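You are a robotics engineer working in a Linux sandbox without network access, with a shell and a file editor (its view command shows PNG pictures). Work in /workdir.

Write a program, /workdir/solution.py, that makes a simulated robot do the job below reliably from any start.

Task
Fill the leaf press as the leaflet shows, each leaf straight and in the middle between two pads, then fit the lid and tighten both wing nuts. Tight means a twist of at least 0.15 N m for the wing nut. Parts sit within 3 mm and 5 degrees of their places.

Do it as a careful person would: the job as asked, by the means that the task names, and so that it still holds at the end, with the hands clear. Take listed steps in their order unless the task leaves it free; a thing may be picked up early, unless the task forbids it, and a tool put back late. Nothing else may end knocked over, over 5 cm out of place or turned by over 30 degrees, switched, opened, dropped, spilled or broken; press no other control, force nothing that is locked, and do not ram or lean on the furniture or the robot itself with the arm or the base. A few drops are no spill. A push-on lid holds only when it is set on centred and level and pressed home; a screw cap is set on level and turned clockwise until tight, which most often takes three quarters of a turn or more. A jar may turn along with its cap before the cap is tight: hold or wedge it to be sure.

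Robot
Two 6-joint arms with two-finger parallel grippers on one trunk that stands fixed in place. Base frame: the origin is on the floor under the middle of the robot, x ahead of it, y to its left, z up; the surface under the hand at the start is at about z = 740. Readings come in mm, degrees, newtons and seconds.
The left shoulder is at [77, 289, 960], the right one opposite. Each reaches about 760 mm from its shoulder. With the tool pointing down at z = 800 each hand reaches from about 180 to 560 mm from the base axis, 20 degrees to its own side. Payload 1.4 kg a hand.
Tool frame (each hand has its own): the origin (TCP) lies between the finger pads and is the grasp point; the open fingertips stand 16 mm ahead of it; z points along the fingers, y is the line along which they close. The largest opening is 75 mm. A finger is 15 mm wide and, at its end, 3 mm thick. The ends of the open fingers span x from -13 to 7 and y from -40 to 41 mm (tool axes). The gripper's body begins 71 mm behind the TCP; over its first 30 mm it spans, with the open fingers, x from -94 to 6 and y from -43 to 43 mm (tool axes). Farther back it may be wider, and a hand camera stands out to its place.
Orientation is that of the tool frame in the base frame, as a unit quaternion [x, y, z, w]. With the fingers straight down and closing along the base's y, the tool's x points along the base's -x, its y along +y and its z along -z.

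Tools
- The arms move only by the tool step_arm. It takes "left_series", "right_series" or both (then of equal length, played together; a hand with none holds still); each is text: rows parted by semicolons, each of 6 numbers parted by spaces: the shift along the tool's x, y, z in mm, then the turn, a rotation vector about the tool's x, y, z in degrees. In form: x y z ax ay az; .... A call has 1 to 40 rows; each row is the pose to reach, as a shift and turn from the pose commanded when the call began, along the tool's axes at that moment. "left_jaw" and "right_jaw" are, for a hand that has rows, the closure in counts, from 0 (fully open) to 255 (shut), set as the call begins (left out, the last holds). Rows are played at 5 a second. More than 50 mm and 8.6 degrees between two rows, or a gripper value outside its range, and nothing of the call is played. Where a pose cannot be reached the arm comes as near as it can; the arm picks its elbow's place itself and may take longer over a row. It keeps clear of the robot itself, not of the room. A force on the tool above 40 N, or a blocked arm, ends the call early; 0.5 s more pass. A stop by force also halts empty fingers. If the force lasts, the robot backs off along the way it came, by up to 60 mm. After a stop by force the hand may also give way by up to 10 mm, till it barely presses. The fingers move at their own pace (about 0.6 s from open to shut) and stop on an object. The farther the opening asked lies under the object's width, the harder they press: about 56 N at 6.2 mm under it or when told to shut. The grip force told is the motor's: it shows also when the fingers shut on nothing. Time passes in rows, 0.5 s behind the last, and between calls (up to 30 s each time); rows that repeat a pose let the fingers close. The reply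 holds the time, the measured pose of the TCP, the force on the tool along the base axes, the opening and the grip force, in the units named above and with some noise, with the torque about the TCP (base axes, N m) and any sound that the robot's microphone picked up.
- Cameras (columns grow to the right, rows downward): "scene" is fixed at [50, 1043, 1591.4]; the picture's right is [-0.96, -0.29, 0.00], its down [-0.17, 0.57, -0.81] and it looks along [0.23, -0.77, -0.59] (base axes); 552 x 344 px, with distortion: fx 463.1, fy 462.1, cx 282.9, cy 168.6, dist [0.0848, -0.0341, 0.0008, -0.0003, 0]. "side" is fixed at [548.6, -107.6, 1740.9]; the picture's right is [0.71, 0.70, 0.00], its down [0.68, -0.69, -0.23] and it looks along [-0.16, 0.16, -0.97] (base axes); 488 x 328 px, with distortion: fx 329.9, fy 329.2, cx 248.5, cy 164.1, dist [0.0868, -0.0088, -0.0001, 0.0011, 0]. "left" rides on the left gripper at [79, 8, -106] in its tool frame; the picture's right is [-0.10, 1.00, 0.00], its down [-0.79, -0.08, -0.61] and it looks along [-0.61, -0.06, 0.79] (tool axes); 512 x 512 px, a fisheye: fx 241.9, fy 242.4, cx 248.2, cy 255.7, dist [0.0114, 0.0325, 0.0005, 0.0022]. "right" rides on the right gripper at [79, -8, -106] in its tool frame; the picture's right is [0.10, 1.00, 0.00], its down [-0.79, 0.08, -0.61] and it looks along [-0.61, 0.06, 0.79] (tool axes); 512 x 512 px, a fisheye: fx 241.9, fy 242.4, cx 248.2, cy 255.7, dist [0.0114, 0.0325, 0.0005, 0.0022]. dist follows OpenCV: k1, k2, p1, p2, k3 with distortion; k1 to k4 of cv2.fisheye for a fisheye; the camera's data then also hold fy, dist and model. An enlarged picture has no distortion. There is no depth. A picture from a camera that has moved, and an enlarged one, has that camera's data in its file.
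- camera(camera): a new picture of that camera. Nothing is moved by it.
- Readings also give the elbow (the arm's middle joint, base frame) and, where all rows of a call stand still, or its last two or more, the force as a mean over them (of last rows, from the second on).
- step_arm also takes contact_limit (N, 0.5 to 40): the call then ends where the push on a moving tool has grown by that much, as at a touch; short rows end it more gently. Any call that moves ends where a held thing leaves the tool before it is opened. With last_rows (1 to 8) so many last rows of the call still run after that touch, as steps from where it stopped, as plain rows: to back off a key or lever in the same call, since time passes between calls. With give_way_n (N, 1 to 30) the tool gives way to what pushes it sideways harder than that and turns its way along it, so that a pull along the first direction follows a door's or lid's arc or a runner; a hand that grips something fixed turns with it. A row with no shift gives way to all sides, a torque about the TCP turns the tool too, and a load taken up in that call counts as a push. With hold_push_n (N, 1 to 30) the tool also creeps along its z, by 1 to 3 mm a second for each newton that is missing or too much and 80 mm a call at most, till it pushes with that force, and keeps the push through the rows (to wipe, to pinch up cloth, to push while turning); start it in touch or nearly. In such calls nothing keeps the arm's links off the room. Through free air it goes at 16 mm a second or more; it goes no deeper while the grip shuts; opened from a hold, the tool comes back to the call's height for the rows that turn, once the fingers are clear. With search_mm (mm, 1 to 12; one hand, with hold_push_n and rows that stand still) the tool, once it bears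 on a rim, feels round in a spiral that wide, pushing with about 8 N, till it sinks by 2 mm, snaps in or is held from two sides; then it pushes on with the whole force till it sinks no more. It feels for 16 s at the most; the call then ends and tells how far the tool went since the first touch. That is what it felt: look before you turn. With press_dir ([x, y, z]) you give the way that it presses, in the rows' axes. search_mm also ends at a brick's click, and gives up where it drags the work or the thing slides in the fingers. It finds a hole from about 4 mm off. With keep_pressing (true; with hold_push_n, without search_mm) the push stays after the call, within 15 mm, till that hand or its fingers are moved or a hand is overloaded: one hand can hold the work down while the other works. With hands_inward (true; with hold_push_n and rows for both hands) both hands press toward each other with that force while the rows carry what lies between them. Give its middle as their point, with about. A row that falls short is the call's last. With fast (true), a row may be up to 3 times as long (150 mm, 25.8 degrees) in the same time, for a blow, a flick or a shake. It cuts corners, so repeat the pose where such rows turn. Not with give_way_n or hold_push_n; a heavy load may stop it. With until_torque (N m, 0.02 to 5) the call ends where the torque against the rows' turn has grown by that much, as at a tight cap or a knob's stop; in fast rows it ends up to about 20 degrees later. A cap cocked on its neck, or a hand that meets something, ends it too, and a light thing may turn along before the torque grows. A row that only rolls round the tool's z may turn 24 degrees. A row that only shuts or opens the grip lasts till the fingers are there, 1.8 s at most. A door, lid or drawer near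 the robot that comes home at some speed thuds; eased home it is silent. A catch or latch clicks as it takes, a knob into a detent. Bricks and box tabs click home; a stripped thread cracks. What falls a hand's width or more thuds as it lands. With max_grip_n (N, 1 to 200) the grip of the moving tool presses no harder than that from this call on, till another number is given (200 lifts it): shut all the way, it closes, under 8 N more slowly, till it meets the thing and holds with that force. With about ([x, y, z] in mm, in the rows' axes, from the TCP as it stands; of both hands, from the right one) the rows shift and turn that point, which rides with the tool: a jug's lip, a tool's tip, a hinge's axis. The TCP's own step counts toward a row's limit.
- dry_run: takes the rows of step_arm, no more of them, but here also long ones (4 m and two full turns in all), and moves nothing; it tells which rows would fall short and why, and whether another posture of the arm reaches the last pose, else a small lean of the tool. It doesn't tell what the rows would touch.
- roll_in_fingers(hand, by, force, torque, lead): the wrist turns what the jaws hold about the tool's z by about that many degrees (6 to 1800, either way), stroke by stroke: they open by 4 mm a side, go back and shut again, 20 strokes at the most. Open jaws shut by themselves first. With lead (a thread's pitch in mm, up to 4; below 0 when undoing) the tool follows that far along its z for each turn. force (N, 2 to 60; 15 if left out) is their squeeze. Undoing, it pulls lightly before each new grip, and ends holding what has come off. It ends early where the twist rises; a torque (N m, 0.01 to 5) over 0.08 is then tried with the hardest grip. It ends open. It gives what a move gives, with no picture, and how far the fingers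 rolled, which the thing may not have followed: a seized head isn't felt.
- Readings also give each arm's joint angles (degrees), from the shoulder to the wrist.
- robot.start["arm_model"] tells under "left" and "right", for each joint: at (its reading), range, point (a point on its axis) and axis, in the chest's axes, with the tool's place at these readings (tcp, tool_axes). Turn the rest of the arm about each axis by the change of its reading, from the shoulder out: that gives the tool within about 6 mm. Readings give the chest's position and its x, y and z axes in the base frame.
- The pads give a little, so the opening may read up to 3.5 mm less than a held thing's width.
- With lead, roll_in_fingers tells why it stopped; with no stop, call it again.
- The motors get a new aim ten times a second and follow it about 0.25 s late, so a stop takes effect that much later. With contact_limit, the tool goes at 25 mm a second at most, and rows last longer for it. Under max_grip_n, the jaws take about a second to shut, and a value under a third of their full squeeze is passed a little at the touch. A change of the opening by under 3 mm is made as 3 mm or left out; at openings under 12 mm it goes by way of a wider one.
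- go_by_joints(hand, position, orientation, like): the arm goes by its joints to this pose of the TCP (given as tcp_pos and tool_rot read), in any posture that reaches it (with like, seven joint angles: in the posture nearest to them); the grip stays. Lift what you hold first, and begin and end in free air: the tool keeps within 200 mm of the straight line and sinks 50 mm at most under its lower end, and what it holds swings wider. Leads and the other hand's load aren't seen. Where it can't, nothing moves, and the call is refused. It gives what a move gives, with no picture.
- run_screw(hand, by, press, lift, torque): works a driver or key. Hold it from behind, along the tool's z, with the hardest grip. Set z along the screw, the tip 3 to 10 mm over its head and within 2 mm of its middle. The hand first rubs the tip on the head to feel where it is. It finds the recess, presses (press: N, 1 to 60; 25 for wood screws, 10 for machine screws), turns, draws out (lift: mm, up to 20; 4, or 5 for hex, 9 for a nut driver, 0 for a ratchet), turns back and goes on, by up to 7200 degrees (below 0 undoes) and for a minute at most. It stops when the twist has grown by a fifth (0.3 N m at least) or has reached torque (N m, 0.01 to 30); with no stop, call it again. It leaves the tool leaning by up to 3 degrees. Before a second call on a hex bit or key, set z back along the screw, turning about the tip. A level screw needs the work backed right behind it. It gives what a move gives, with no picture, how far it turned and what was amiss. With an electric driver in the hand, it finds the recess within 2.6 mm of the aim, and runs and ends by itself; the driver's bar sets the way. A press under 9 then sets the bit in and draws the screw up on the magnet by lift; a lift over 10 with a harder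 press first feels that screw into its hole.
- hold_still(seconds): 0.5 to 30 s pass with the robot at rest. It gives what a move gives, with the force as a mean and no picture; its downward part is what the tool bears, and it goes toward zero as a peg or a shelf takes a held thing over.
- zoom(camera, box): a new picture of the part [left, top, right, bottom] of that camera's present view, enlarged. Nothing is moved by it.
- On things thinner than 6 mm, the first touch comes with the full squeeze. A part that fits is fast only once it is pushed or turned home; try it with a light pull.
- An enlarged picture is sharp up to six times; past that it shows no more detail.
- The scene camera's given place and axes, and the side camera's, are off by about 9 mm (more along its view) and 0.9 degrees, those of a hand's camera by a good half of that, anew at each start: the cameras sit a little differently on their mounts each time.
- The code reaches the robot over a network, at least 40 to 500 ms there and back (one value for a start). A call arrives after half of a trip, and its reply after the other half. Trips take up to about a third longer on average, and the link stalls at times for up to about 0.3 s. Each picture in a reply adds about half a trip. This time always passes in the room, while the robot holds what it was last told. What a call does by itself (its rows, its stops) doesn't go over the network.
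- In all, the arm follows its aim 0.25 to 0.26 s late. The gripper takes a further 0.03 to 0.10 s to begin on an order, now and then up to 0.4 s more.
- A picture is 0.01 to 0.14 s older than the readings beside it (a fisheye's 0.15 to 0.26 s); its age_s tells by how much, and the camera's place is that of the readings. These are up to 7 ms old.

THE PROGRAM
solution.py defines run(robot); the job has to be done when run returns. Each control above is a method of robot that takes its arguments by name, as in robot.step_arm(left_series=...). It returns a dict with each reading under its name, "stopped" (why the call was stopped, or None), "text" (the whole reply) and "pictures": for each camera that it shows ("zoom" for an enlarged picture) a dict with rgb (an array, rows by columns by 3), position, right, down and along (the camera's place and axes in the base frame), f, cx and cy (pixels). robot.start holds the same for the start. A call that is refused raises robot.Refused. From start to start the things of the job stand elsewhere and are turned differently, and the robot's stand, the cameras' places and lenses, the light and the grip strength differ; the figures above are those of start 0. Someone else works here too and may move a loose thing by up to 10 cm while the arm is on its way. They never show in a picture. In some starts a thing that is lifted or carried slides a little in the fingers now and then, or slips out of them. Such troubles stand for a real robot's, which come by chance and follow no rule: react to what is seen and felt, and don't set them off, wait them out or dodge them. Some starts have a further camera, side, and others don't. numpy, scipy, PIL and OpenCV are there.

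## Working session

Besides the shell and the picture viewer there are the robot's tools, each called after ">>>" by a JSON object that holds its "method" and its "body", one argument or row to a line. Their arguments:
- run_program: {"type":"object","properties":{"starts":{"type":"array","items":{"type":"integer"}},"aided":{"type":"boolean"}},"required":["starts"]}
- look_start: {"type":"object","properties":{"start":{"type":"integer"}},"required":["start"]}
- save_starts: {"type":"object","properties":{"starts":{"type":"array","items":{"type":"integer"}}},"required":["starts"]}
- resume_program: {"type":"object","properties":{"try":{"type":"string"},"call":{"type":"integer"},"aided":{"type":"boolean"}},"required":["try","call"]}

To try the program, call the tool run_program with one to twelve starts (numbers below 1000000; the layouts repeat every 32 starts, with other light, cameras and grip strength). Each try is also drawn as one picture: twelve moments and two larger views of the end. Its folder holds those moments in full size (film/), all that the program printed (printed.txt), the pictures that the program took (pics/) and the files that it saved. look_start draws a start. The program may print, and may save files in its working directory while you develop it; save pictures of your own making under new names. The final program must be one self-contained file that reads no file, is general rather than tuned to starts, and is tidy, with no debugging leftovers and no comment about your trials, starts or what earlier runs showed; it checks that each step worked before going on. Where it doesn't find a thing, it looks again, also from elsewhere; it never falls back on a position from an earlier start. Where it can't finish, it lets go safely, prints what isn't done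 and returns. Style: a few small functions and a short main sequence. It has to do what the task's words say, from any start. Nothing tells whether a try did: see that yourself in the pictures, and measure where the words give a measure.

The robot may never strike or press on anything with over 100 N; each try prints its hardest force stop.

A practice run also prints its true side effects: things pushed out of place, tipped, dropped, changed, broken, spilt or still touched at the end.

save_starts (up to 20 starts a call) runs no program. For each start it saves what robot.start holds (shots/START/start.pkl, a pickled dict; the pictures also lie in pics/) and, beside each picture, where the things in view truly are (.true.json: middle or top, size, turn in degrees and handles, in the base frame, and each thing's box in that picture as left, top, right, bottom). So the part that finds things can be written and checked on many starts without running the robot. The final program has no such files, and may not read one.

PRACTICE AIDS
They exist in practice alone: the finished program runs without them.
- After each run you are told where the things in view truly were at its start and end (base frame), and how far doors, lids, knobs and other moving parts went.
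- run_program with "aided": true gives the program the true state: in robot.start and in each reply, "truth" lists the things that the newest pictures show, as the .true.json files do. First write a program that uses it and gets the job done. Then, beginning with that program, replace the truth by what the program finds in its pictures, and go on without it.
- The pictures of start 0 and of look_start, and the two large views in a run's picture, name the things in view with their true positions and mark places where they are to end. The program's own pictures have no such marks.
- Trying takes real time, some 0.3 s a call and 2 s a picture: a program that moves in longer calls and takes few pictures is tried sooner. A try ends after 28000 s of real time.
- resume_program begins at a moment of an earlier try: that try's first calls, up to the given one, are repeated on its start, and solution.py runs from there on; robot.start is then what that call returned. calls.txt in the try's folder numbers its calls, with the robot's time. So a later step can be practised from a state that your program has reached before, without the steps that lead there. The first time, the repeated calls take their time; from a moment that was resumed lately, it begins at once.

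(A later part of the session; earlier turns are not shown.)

View /workdir/view/t.png

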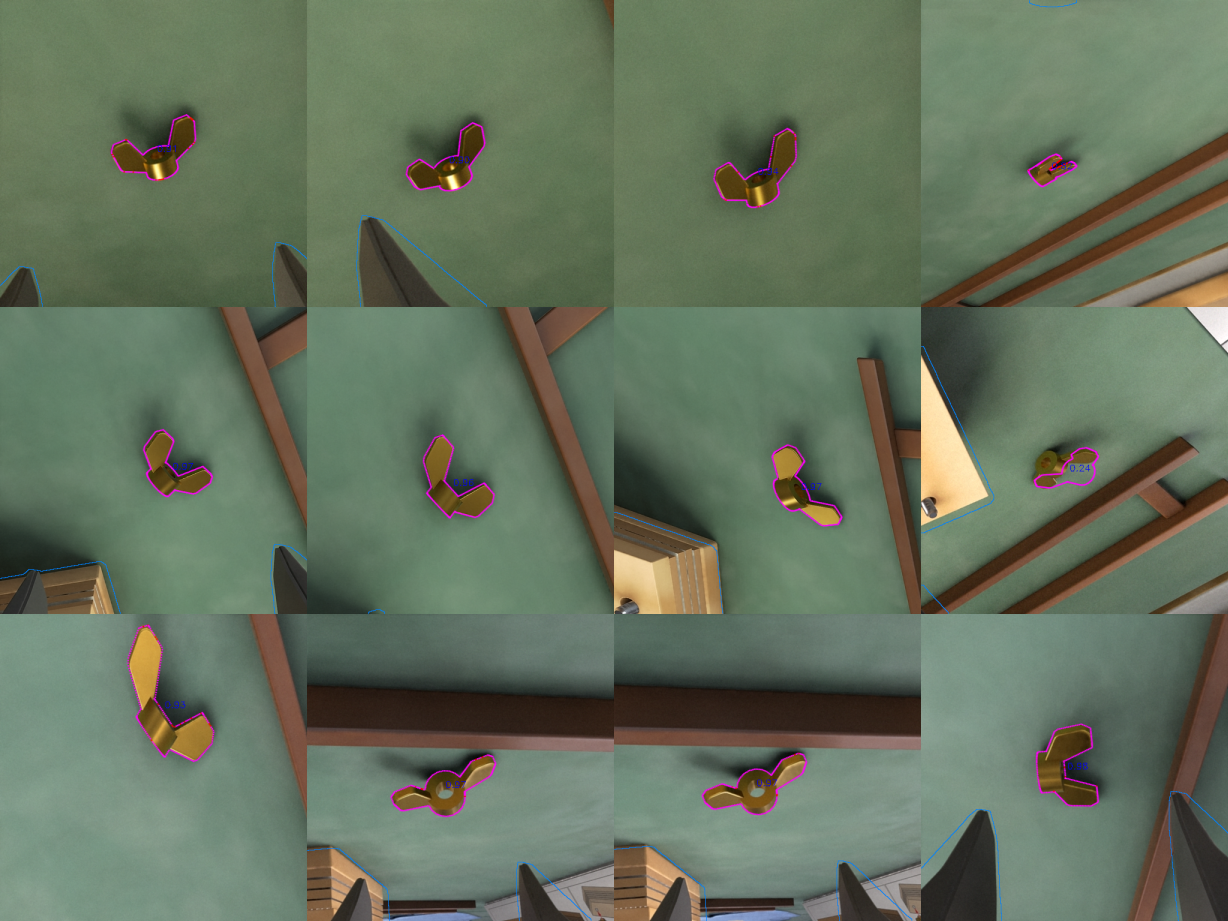

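```bash
cd /workdir; wc -l src/*; cat src/a_geometry.py src/b_shapes.py
```

```text
  103 src/a_geometry.py
  155 src/b_shapes.py
  359 src/c_vision.py
  422 src/d_arm.py
  207 src/e_cell.py
  373 src/f_layers.py
  411 src/g_nuts.py
   30 src/z_main.py
 2060 total
"""Fills a leaf press with pads and leaves, fits the lid and tightens both wing nuts.

Lengths are in mm and angles in degrees unless a name says otherwise. Poses are 4 x 4 matrices.
The arms' readings are only roughly true, so every grasp and every placing is measured with the
hand's camera, by fitting the known outline of the part to an enlarged picture.
"""
from contextlib import suppress
from itertools import islice, product

import cv2
import numpy as np
from numpy.linalg import inv, norm
from scipy.spatial.transform import Rotation

TABLE = 740.0
UP = np.array([0.0, 0.0, 1.0])


class Trouble(Exception):
    """A step did not work out."""


# ---------------------------------------------------------------- geometry

def shift(x=0.0, y=0.0, z=0.0):
    T = np.eye(4)
    T[:3, 3] = x, y, z
    return T


def turn(x=0.0, y=0.0, z=0.0):
    """A turn given as a rotation vector."""
    T = np.eye(4)
    T[:3, :3] = cv2.Rodrigues(np.radians([x, y, z]))[0]
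    return T


def from_six(v):
    return shift(*v[:3]) @ turn(*v[3:])


def to_six(T):
    return np.r_[T[:3, 3], np.degrees(cv2.Rodrigues(T[:3, :3])[0][:, 0])]


def frame(origin, axes):
    T = shift(*origin)
    T[:3, :3] = Rotation.from_matrix(np.array(axes).T).as_matrix()
    return T


def carry(T, points):
    return np.asarray(points, float) @ T[:3, :3].T + T[:3, 3]


def level(x, y, z, yaw):
    return shift(x, y, z) @ turn(z=yaw)


def yaw_of(T):
    return np.degrees(np.arctan2(T[1, 0], T[0, 0]))


def tilt_of(T):
    return np.degrees(np.arccos(np.clip(T[2, 2], -1, 1)))


def flattened(T, pivot=np.zeros(3), height=None):
    """The level pose that leaves a point of the part where T has it, or puts it at the given height."""
    x, y, z = carry(T, pivot)
    return level(x, y, z if height is None else height, yaw_of(T)) @ shift(*-pivot)


def wrap(angle, period=360):
    return (angle + period / 2) % period - period / 2


def apart(A, B):
    """Level distance between two poses."""
    return norm(A[:2, 3] - B[:2, 3])


def between(A, B, share):
    v = to_six(inv(A) @ B)
    return A @ from_six(v * share)


def box(x, y, low, high):
    return np.array([[i * x, j * y, z] for i in (-1, 1) for j in (-1, 1) for z in (low, high)], float)


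def circle(x, radius, z, count=20):
    a = np.linspace(0, 2 * np.pi, count, endpoint=False)
    return np.c_[x + radius * np.cos(a), radius * np.sin(a), np.full(count, z)]


def cylinder(x, radius, low, high):
    return np.r_[circle(x, radius, low), circle(x, radius, high)]


def rectangle(x, y, z):
    return np.array([[x, y, z], [-x, y, z], [-x, -y, z], [x, -y, z]], float)

# ---------------------------------------------------------------- what the parts look like

HALF_LENGTH, HALF_WIDTH = 80.0, 28.0
BOLT_X, BOLT_RADIUS, BOLT_TOP, CHAMFER, HOLE_RADIUS = 66.0, 3.0, 56.2, 0.6, 4.0
ENDS = (-BOLT_X, BOLT_X)
BOARD, PAD, LEAF, REST, FEET = 12.0, 4.5, 2.0, 12.0, 2.0
FULL = 2 * BOARD + 4 * PAD + 3 * LEAF
HUB_RADIUS, HUB_HEIGHT, WING_HALF = 7.5, 8.5, 1.4
WING = [(5.9, 2.2), (17.4, 7.8), (18.3, 9.2), (19.5, 17.2), (17.5, 20.1), (11.3, 20.1), (5.2, 8.1)]
NUT_ON_SIDE = 116.0
NUT_LOOKS = 0.98
"""Shiny brass loses its very edge in a picture, so a nut looks this much smaller."""
TIP, OPEN = 16.0, 75.0
PALM = box(50, 50, -160, -71) + [-44, 0, 0]
BLADES = {
    "red": [0.8, 2.9, 4.2, 5.7, 8.1, 11.1, 13.1, 13.0, 12.1, 12.8, 15.8, 18.9,
            19.2, 16.7, 14.2, 14.3, 16.1, 16.9, 14.7, 10.9, 8.0, 6.6, 4.8, 0.7],
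    "yellow": [1.1, 5.1, 8.0, 10.5, 12.6, 14.5, 15.9, 17.2, 18.2, 18.8, 19.3, 19.4,
               19.3, 19.0, 18.3, 17.4, 16.3, 14.9, 13.3, 11.5, 9.4, 7.1, 4.4, 0.5],
    "green": [1.3, 7.8, 11.1, 13.7, 15.6, 17.0, 18.1, 18.8, 19.2, 19.4, 19.3, 18.9,
              18.4, 17.7, 16.8, 15.8, 14.5, 13.1, 11.6, 9.9, 8.1, 6.1, 3.9, 0.6],
}
"""Half widths of each leaf from stem to tip, at the stations below."""
STATIONS = np.linspace(-42, 50, 24)

INKS = {
    "wood": lambda r, g, b: r - 0.8 * g,
    "pad": lambda r, g, b: 0.6 * b,
    "red": lambda r, g, b: 0.6 * (r - g),
    "yellow": lambda r, g, b: 0.6 * (g - b) + 0.15 * r,
    "green": lambda r, g, b: 0.6 * (g - b),
    "brass": lambda r, g, b: 120 * np.clip((r - b) / (np.maximum(r, g) + 20), 0.05, 0.62),
}
"""For each material, a mix of the colour channels that drops where its outline is left."""


def colour_mask(material, rgb):
    """Which pixels have the material's colour."""
    r, g, b = np.moveaxis(rgb, -1, 0)
    value = np.maximum(rgb.max(-1), 1)
    red, yellow = (r - g) / value, (g - b) / value
    table = (red < -0.035) & (yellow > 0.03) & (yellow < 0.33)
    if material == "table":
        return table
    if material == "wood":
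        return (red > 0.005) & (red < 0.33) & (yellow > 0.075) & (yellow < 0.4) & (value > 105)
    if material == "pad":
        return (abs(red) < 0.1) & (abs(yellow) < 0.11) & (red + yellow < 0.17) & (value > 110) & ~table
    if material == "red":
        return (red > 0.33) & (yellow < 0.36 * red) & (value > 90)
    if material == "yellow":
        bleached = (value > 210) & (red > -0.06) & (yellow > 0.14 + 1.3 * np.maximum(red, 0))
        return bleached | (red > 0) & (red < 0.33) & (yellow > 0.36) & (value > 120)
    if material == "green":
        return (red < -0.1) & (yellow > np.where(value > 215, 0.25, 0.34)) & (value > 70)
    return (red > -0.08) & (red < 0.45) & (red + yellow > 0.36) & (yellow > 0.24) & (value > 20)


class Shape:
    """A part's outline in its own frame, whose origin is in the middle of its underside.

    solids are convex pieces that merge into one silhouette, loops are flat outlines, holes are
    rims with the material outside, and posts are bare steel that stands in front of the rest.
    slop is how far the real outline may stray from this one.
    """

    def __init__(self, material, solids=(), loops=(), holes=(), posts=(), slop=0.0):
        self.material, self.solids, self.loops, self.holes, self.posts = material, solids, loops, holes, posts
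        self.slop, self.points = slop, np.vstack([*solids, *loops, *posts])
        self.spacing = np.clip(max(norm(np.ptp(piece, axis=0)) for piece in [*solids, *loops, *posts]) / 70, 0.6, 2.5)


def bolts(height, ends=ENDS):
    """What stands out of a press that is filled to this height."""
    return [np.r_[cylinder(x, BOLT_RADIUS, height, BOLT_TOP - CHAMFER), circle(x, BOLT_RADIUS - CHAMFER, BOLT_TOP)]
            for x in ends]


def top_shape(height):
    """A press that is filled to this height. Its layers have some play on the bolts."""
    if height == BOARD:
        return Shape("wood", solids=[box(HALF_LENGTH, HALF_WIDTH, 0, BOARD)], posts=bolts(BOARD))
    if height < FULL:
        return Shape("pad", loops=[rectangle(HALF_LENGTH, HALF_WIDTH, height)], slop=1.6)
    return Shape("wood", solids=[box(HALF_LENGTH, HALF_WIDTH, 0, FULL)], slop=1.6)


def rims(z):
    return [circle(x, HOLE_RADIUS, z) for x in ENDS]


def leaf_shape(colour):
    edge = np.c_[np.r_[-50, STATIONS], np.r_[0.7, BLADES[colour]], np.full(len(STATIONS) + 1, LEAF)]
    return Shape(colour, loops=[np.r_[edge, edge[::-1] * [1, -1, 1]]])


def nut_shape(T=np.eye(4)):
    wing = np.array([[x, y, z] for x, z in WING for y in (-WING_HALF, WING_HALF)])
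    pieces = cylinder(0, HUB_RADIUS, 0, HUB_HEIGHT), wing, wing * [-1, 1, 1]
    return Shape("brass", solids=[carry(T, NUT_LOOKS * piece) for piece in pieces])


def finger_outline(width, sign):
    """The end of one finger as the hand's camera sees it, in the tool frame."""
    edge = [(-17, 0, 0.5), (-5.5, 0, 15.8), (5, 0, 15.8), (6, 1.6, 16), (6, 3, 14.2), (6, 5, 2.5), (6, 7.3, -10)]
    return (np.array(edge) + [0, width / 2, 0]) * [1, sign, 1]


def finger_solid(width, sign):
    corners = [(-5.5, 0, 16), (6, 0, 16), (6, 3, 15), (-5.5, 3, 16),
               (6, 0, -71), (6, 34, -71), (-94, 0, -71), (-94, 12, -71)]
    return (np.array(corners) + [0, width / 2, 0]) * [1, sign, 1]


def finger_backs(width):
    """Points up the outside of both fingers."""
    return np.array([(x, sign * (width / 2 + 3 + 22 * share), TIP - 96 * share) for sign in (-1, 1)
                     for share in np.linspace(0, 1, 7) for x in (6, -6 - 44 * share)])


def fingertips(width):
    return box(5.75, width / 2 + 1.5, TIP, TIP)


def lowest(T, points):
    return carry(T, points)[:, 2].min()


def hull(width):
    """Points on the gripper's body, wrist, camera and the camera's line of sight, in the tool frame."""
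    pieces = ((min(width / 2 + 14, 45), [(-60, -28), (-91, -46), (-45, -71), (6, -71)]),
              (45, [(-94, -100), (-94, -150), (-94, -210), (6, -150)]),
              (18, [(30, -45), (45, -95), (89, -96), (104, -116)]))
    return np.array([(x, y, z) for half, side in pieces for y in np.linspace(-half, half, 4) for x, z in side])


class Kind:
    """One sort of flat part: how it looks, how it is held, and on which side to look for it first."""

    def __init__(self, name, shape, thickness, width, squeeze, depth, side):
        self.name, self.shape, self.thickness, self.side = name, shape, thickness, side
        self.width, self.squeeze, self.depth = width, squeeze, depth
        self.is_leaf = shape.material in BLADES
        self.corners = shape.loops[0] if self.is_leaf else rectangle(HALF_LENGTH, HALF_WIDTH, 0)


BASE = Kind("press base", top_shape(BOARD), BOARD, 56, squeeze=30, depth=0.5, side=0)
LID = Kind("lid", Shape("wood", solids=[box(HALF_LENGTH, HALF_WIDTH, 0, BOARD)], holes=rims(BOARD)),
           BOARD, 56, squeeze=30, depth=2, side=-1)
BLOTTER = Kind("pad", Shape("pad", loops=[rectangle(HALF_LENGTH, HALF_WIDTH, PAD)], holes=rims(PAD)),
               PAD, 56, squeeze=15, depth=7, side=1)
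RED, YELLOW, GREEN = (Kind(colour + " leaf", leaf_shape(colour), LEAF, 40, squeeze=6, depth=7, side=-1)
                      for colour in BLADES)
LAYERS = [BLOTTER, RED, BLOTTER, YELLOW, BLOTTER, GREEN, BLOTTER, LID]
NUT = nut_shape()
```

```bash
cd /workdir; cat src/c_vision.py
```

```text
# ---------------------------------------------------------------- pictures

class View:
    """A picture together with the best known pose of the camera that took it."""

    def __init__(self, picture, camera, blockers=()):
        self.lens, self.camera = picture, camera
        self.rgb = cv2.GaussianBlur(picture["rgb"].astype(np.float32), (0, 0), 0.7)
        self.size = np.array(self.rgb.shape[1::-1])
        self.blind = self.cover(blockers, grow=3)
        if picture.get("model") == "fisheye":
            self.blind |= cv2.dilate((self.rgb.max(-1) < 8).astype(np.uint8), np.ones((5, 5)))

    def pixels(self, points):
        X = carry(inv(self.camera), points)
        lens = self.lens
        if lens.get("model") == "fisheye":
            radius = np.hypot(X[..., 0], X[..., 1]) + 1e-9
            angle = np.minimum(np.arctan2(radius, X[..., 2]), 1.5)
            scale = angle * np.polyval([*lens["dist"][::-1], 1], angle ** 2) / radius
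        else:
            scale = 1 / np.maximum(X[..., 2], 5)
        return X[..., :2] * scale[..., None] * [lens["f"], lens.get("fy", lens["f"])] + [lens["cx"], lens["cy"]]

    def ground(self, uv, z):
        """The point at this height that a pixel of an enlarged picture shows."""
        ray = self.camera[:3, :3] @ np.r_[(uv - [self.lens["cx"], self.lens["cy"]]) / self.lens["f"], 1]
        return self.camera[:3, 3] + ray * (z - self.camera[2, 3]) / ray[2]

    def ring(self, points):
        """Those corners of a convex piece that make up its silhouette, in order."""
        X = carry(inv(self.camera), points)
        flat = X[:, :2] / np.maximum(X[:, 2:], 5)
        return cv2.convexHull(flat.astype(np.float32), returnPoints=False)[:, 0]

    def cover(self, pieces, grow=0):
        """The pixels that these convex pieces cover."""
        mask = np.zeros(self.rgb.shape[:2], np.uint8)
        for piece in pieces:
            outline = self.pixels(along_ring(piece[self.ring(piece)], 4)[0])
            cv2.fillPoly(mask, [np.round(np.clip(outline, -9999, 9999)).astype(np.int32)], 1)
        return cv2.dilate(mask, np.ones((2 * grow + 1, 2 * grow + 1))) if grow else mask

    def within(self, uv, margin=2):
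        return np.all((uv >= margin) & (uv <= self.size - 1 - margin), axis=-1)

    def sees(self, uv):
        return self.within(uv) & (sample(self.blind, uv, cv2.INTER_NEAREST) == 0)

    def mm_per_pixel(self, points):
        X = carry(inv(self.camera), points)
        return (norm(X, axis=-1) if self.lens.get("model") == "fisheye" else X[..., 2]) / self.lens["f"]


def sample(image, uv, mode=cv2.INTER_LINEAR):
    grid = np.atleast_3d(uv if uv.ndim == 3 else uv[None]).astype(np.float32)
    values = cv2.remap(image, grid, None, mode, borderMode=cv2.BORDER_REPLICATE)
    return values if uv.ndim == 3 else values[0]


def along_ring(corners, spacing, closed=True):
    """Evenly spaced points on a polygon, and its direction at each."""
    corners = np.r_[corners, corners[:1]] if closed else corners
    steps = np.diff(corners, axis=0)
    lengths = norm(steps, axis=1) + 1e-9
    ends = np.cumsum(lengths)
    count = max(12, int(ends[-1] / spacing))
    at = (np.arange(count) + 0.5) * ends[-1] / count
    side = np.searchsorted(ends, at)
    direction = steps[side] / lengths[side, None]
    return corners[side + 1] - direction * (ends[side] - at)[:, None], direction


def outline(view, shape, T):
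    """Points on the shape's visible outline: place on the part, pixel, outward normal and kind."""
    posts = view.cover([carry(T, post) for post in shape.posts], grow=2)
    solids = view.cover([carry(T, solid) for solid in shape.solids])
    found = []
    for kind, pieces in (("solid", shape.solids), ("loop", shape.loops), ("hole", shape.holes), ("post", shape.posts)):
        for piece in pieces:
            corners = piece[view.ring(carry(T, piece))] if kind in ("solid", "post") else piece
            points, direction = along_ring(corners, shape.spacing, closed=shape.material != "finger")
            uv = view.pixels(carry(T, points))
            tangent = view.pixels(carry(T, points + 0.1 * direction)) - uv
            area = cv2.contourArea(uv.astype(np.float32), oriented=True) * (-1 if kind == "hole" else 1)
            normal = np.sign(area) * tangent[:, ::-1] * [1, -1] / (norm(tangent, axis=1)[:, None] + 1e-9)
            keep = view.sees(uv)
            if kind != "post":
                keep &= sample(posts, uv, cv2.INTER_NEAREST) == 0
            if kind == "solid":
                keep &= sample(solids, uv + 2.5 * normal, cv2.INTER_NEAREST) == 0
            kinds = np.where((kind == "post") & (points[:, 2] > BOLT_TOP - 1), "tip", kind)
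            found.append((points[keep], uv[keep], normal[keep], kinds[keep]))
    return [np.concatenate(column) for column in zip(*found)]


def find_edges(view, ink, uv, normal, posts, reach):
    """How far along each normal the outline really lies, in pixels, and whether it shows at all.

    Without an ink any change of colour counts. Bare steel begins where the colour behind it first ends.
    """
    steps = np.arange(-np.ceil(reach) - 1.5, np.ceil(reach) + 1.6, 0.5)
    grid = uv[:, None] + steps[None, :, None] * normal[:, None]
    tint = sample(view.rgb, grid) @ np.array([[1.5, -1.5, 0], [0, 1, -1], [0.12, 0.12, 0.12]]).T
    if ink is None:
        drop = norm(tint[:, :-4] - tint[:, 4:], axis=2)
    else:
        profile = sample(ink, grid)
        change = np.minimum(norm(tint - tint[:, -1:], axis=2), 40)
        profile[posts] = np.maximum.accumulate(change[:, ::-1], axis=1)[posts, ::-1]
        drop = profile[:, :-4] - profile[:, 4:]
    steps = steps[2:-2]
    best = np.clip(np.argmax(drop * np.exp(-0.4 * (steps / reach) ** 2), axis=1), 1, len(steps) - 2)
    before, peak, after = (drop[np.arange(len(best)), best + i] for i in (-1, 0, 1))
    offset = steps[best] + np.clip(0.25 * (before - after) / np.minimum(before - 2 * peak + after, -1e-3), -0.5, 0.5)
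    return offset, (peak > 6) & (peak >= np.maximum(before, after) - 1)


class Fit:
    """A part's fitted pose, the share of its visible outline that matched, and that share by kind."""

    def __init__(self, pose, matched=(), kinds=(), firmness=None, roughness=1.0):
        self.pose, self.matched, self.kinds = pose, np.asarray(matched, bool), np.asarray(kinds)
        self.firmness, self.roughness = firmness, roughness
        self.score = self.matched.sum() / max(len(self.matched), 40)

    def share(self, kind):
        chosen = self.matched[self.kinds == kind] if len(self.kinds) else self.matched
        return chosen.sum() / max(len(chosen), 8)


def fit(view, shape, guess, spread, reach=6.0):
    """Moves the shape from the guess until its outline lies on the edges in the picture.

    spread tells how far the guess may be off, along and about the part's own axes.
    """
    ink = INKS[shape.material](*np.moveaxis(view.rgb, -1, 0)).astype(np.float32) if shape.material in INKS else None
    unshaded = np.minimum(ink, 35) if shape.material == "wood" else ink
    v, spread = np.zeros(6), np.array(spread, float)
    for search in np.maximum(np.r_[np.geomspace(max(reach, 1.0), 1.0, 6), 0.7, 0.7], 2 * shape.slop):
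        points, uv, normal, kinds = outline(view, shape, guess @ from_six(v))
        if len(points) < 15:
            return Fit(guess)
        scale = view.mm_per_pixel(carry(guess @ from_six(v), points))
        pixel = np.median(scale)
        edges = unshaded if search > 1.5 else ink
        offset, shows = find_edges(view, edges, uv, normal, np.isin(kinds, ("post", "tip")), max(search / pixel, 2))
        usable = shows & ((search < 3.6) | np.isin(kinds, ("solid", "loop")))
        target = uv + offset[:, None] * normal

        def misfit(v):
            return ((view.pixels(carry(guess @ from_six(v), points)) - target) * normal).sum(1) * scale

        noise = max(search / 5, 0.4 * pixel, shape.slop)
        for _ in range(4):
            error = misfit(v)
            slope = np.array([misfit(v + 0.01 * unit) - error for unit in np.eye(6)]).T / 0.01
            weight = usable / (1 + (error / noise) ** 2) / (1.5 * noise) ** 2
            firmness = slope.T @ (slope * weight[:, None])
            v -= np.linalg.solve(firmness + np.diag(spread ** -2), slope.T @ (weight * error) + v / spread ** 2)
    error = np.where(shows, abs(misfit(v)), 9)
    matched = error < max(0.6, 1.1 * pixel, shape.slop)
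    return Fit(guess @ from_six(v), matched, kinds, firmness, np.minimum(error, 1).mean())


def best_fit(view, shape, guesses, spread, reach=6.0, enough=0.93):
    """The best of the fits from several guesses; a good one ends the search."""
    best = Fit(guesses[0])
    for guess in guesses:
        best = max(best, fit(view, shape, guess, spread, reach), key=lambda found: found.score)
        if best.score >= enough:
            break
    return best


def roaming_fit(view, shape, guesses, spread, reach=6.0, enough=0.93):
    """The same, but it goes on from poses round the best one for as long as that helps."""
    best = best_fit(view, shape, guesses, spread, reach, enough)
    for _ in range(5):
        around = [best.pose @ from_six(share * step) for step in np.diag(spread) for share in (-0.5, 0.5)]
        found = best if best.score >= enough else best_fit(view, shape, [best.pose] + around, spread, reach, enough)
        if found.score < best.score + 0.01:
            break
        best = found
    return best


def fit_bolts(view, top, height, ends):
    """The pose of the press by its bare bolts, given the pose of the top layer, which has some play on them."""
    view.blind |= view.cover([carry(top, circle(x, HOLE_RADIUS + 0.8, height)) for x in ends])
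    shape, guess = Shape("pad", posts=bolts(height, ends)), flattened(top, height * UP, TABLE + FEET + height)
    fits = [fit(view, shape, guess @ shift(x, y), (2, 2, 1.2, 0.2, 0.2, 0.7), reach=2.5)
            for x, y in ((0, 0), (-2, 0), (2, 0), (0, -2), (0, 2))]
    return max(fits, key=lambda found: found.share("tip") + found.score - 0.03 * apart(found.pose, guess))


def leaf_colour(view, shape, T):
    """The colour of the leaf that is seen at this pose."""
    r, g, _ = np.median(view.rgb[view.cover([carry(T, 0.7 * shape.points)]) > view.blind], axis=0)
    return "red" if r > 1.45 * g else "green" if r < 0.92 * g else "yellow"


def nearby(T, distance, angle, roll=0.0):
    """T and some poses round it."""
    places = [(0, 0), (1, 0), (-1, 0), (0, 1), (0, -1), (1, 1), (-1, -1), (1, -1), (-1, 1)]
    poses = [T] + [T @ level(x * distance, y * distance, 0, yaw) for x, y in places for yaw in (-angle, angle)]
    return poses + ([T @ shift(z=z) @ turn(x=x) for z in (0, -8) for x in (-roll, roll)] if roll else [])


# ---------------------------------------------------------------- the table from above

CELL = 2.0
AREA = np.stack(np.meshgrid(np.arange(110, 820, CELL), np.arange(-480, 620, CELL), indexing="ij"), axis=-1)


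def from_above(view, height):
    """The picture as a map of the plane at this height over the table, and where that map is valid."""
    points = np.dstack([AREA, np.full(AREA.shape[:2], TABLE + height)])
    uv = view.pixels(points)
    sight = points - view.camera[:3, 3]
    steep = -sight[..., 2] > 0.33 * norm(sight, axis=-1)
    return sample(view.rgb, uv), view.sees(uv) & steep


def stencil(corners, yaw, radius, grow=0):
    """A flat outline, turned by yaw, as a mask on the map's cells."""
    mask = np.zeros((2 * radius + 1, 2 * radius + 1), np.uint8)
    cells = carry(turn(z=yaw), corners)[:, 1::-1] / CELL + radius
    cv2.fillPoly(mask, [np.round(cells * 16).astype(np.int32)], 1, shift=4)
    return (cv2.dilate(mask, disc(grow / CELL)) if grow else mask).astype(np.float32)


def disc(radius):
    size = 2 * int(round(radius)) + 1
    return cv2.getStructuringElement(cv2.MORPH_ELLIPSE, (size, size))


def spot_flat(view, kind, height, bleached=False):
    """Rough poses of the flat parts of a kind that lie about this high over the table, best first."""
    rgb, valid = from_above(view, height + kind.thickness)
    own = colour_mask(kind.shape.material, rgb) | (bleached & colour_mask("pad", rgb))
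    table = colour_mask("table", rgb)
    inside = np.where(own, 1, np.where(table, -1, -0.3)).astype(np.float32) * valid
    outside = np.where(own, -1, np.where(table, 1, -0.1)).astype(np.float32) * valid
    radius = int((norm(kind.corners[:, :2], axis=1).max() + 20) / CELL)
    best, best_yaw = np.full(own.shape, -1, np.float32), np.zeros(own.shape)
    for yaw in np.arange(0, 180, 6):
        body = stencil(kind.corners, yaw, radius)
        rim = stencil(kind.corners, yaw, radius, 16) - stencil(kind.corners, yaw, radius, 6)
        filled = cv2.filter2D(inside, -1, body / body.sum(), borderType=cv2.BORDER_CONSTANT)
        clear = cv2.filter2D(outside, -1, rim / rim.sum(), borderType=cv2.BORDER_CONSTANT)
        score = np.where((filled > 0.3) & (clear > (-0.2 if kind.is_leaf else 0.15)), 0.65 * filled + 0.35 * clear, -1)
        best_yaw[score > best] = yaw
        best = np.maximum(best, score)
    poses = []
    while len(poses) < 5 and best.max() > 0.35:
        cell = np.unravel_index(np.argmax(best), best.shape)
        poses.append(level(*AREA[cell], TABLE + height, best_yaw[cell]))
        best[covered(poses[-1], *abs(kind.corners[:, :2]).max(0) + 22)] = -1
    return poses


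def spot_nuts(view, press):
    """Rough places of nuts that lie on the table."""
    view.blind |= view.cover([carry(press, box(HALF_LENGTH + 6, HALF_WIDTH, 0, BOLT_TOP + 22))], grow=2)
    rgb, valid = from_above(view, 7)
    table = colour_mask("table", rgb) | ~valid
    brass = cv2.morphologyEx((colour_mask("brass", rgb) & valid).astype(np.uint8), cv2.MORPH_CLOSE, disc(2))
    count, labels, stats, _ = cv2.connectedComponentsWithStats(brass)
    places = []
    for label in range(1, count):
        if 60 < stats[label, cv2.CC_STAT_AREA] * CELL ** 2 < 900:
            middle = AREA[labels == label].mean(0)
            distance = norm(AREA - middle, axis=-1)
            if distance[labels == label].max() < 30 and table[(distance > 24) & (distance < 36)].mean() > 0.35:
                places.append(np.r_[middle, TABLE])
    return places


def brass_middle(view, place):
    """The pixel in the middle of what looks like brass near a place."""
    uv = view.pixels(place + 8 * UP)
    brass = colour_mask("brass", view.rgb) & ~colour_mask("wood", view.rgb) & (view.blind == 0)
    rows, columns = np.nonzero(cv2.morphologyEx(brass.astype(np.uint8), cv2.MORPH_OPEN, disc(2)))
    for radius in (42, 26, 26):
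        near = np.hypot(columns - uv[0], rows - uv[1]) * view.mm_per_pixel(place) < radius
        if near.sum() >= 30:
            uv = np.array([columns[near].mean(), rows[near].mean()])
    return uv


def fit_nut(view, place, yaw=0.0):
    """The nut that stands or lies near this place, which is on the surface that bears it."""
    best = Fit(shift(*place))
    for uv in (brass_middle(view, place), view.pixels(place + 8 * UP)):
        for tilt, period in ((0, 180), (NUT_ON_SIDE, 360)):
            middle = carry(turn(x=tilt), [0, 0, 9])
            resting = shift(-middle[0], -middle[1], -lowest(turn(x=tilt), NUT.points)) @ turn(x=tilt)
            x, y, _ = view.ground(uv, place[2] + middle[2] + resting[2, 3])
            guesses = [level(x, y, place[2], yaw + more) for more in range(0, period, 20)]
            found = best_fit(view, nut_shape(resting), guesses, [6, 6, 3, 1, 1, 20], reach=4, enough=0.97)
            found.pose = found.pose @ resting
            best = max(best, found, key=lambda found: found.score)
            if best.score > 0.9:
                return best
    return best


def cells_of(points):
    index = np.round((np.asarray(points)[..., :2] - AREA[0, 0]) / CELL).astype(int)
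    return tuple(np.moveaxis(np.clip(index, 0, np.array(AREA.shape[:2]) - 1), -1, 0))


def covered(T, half_length, half_width):
    """The map's cells under a level rectangle."""
    return (abs((AREA - T[:2, 3]) @ T[:2, :2]) < [half_length, half_width]).all(-1)


class Chart:
    """A map that tells where the table is bare, apart from the press."""

    def __init__(self):
        self.bare = np.zeros(AREA.shape[:2], bool)
        self.steepness = np.zeros(AREA.shape[:2])

    def update(self, view, press):
        rgb, valid = from_above(view, 10)
        points = np.dstack([AREA, np.full(valid.shape, TABLE + 10)])
        sight = view.camera[:3, 3] - points
        steepness = sight[..., 2] / norm(sight, axis=-1)
        behind_press = sample(view.cover([carry(press, box(HALF_LENGTH + 6, HALF_WIDTH + 6, 0, BOLT_TOP + 6))], grow=2),
                              view.pixels(points), cv2.INTER_NEAREST) > 0
        steepness[behind_press] = 0.1
        fresh = valid & (steepness > np.minimum(self.steepness, 0.9))
        self.bare[fresh] = (colour_mask("table", rgb) | behind_press)[fresh]
        self.steepness[fresh] = steepness[fresh]

    def taken(self):
        return cv2.morphologyEx((~self.bare).astype(np.uint8), cv2.MORPH_OPEN, np.ones((2, 2)))

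    def places(self, half_length, half_width, yaws, press=None):
        """Rows of x, y and yaw for a part of this size, with its distance to the nearest thing or table edge."""
        taken = self.taken() | (press is not None and covered(press, HALF_LENGTH, HALF_WIDTH))
        room = cv2.distanceTransform(1 - taken, cv2.DIST_L2, 5) * CELL
        body = np.array(list(product(np.linspace(-1, 1, 11) * half_length, np.linspace(-1, 1, 5) * half_width, [0])))
        middles, rows = AREA[::5, ::5].reshape(-1, 2), []
        for yaw in yaws:
            least = room[cells_of(middles[:, None] + carry(turn(z=yaw), body)[:, :2])].min(1)
            rows.append(np.c_[middles, np.full(len(middles), yaw), least][least > 11])
        return np.vstack(rows)

    def heights(self, press=None):
        """How high the hand's body has to stay over each cell. What is large and at the back may rise steeply."""
        large = cv2.morphologyEx(self.taken(), cv2.MORPH_OPEN, disc(20))
        run = np.cumprod(large[::-1], axis=0)[::-1]
        heights = 18 * self.taken() + 1.6 * np.cumsum(run, axis=0) * CELL * (run.sum(0) * CELL < 300)
        if press is not None:
            heights[covered(press, HALF_LENGTH, HALF_WIDTH)] = BOLT_TOP + 12
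        return TABLE + 3 + cv2.dilate(heights.astype(np.float32), disc(6))
```

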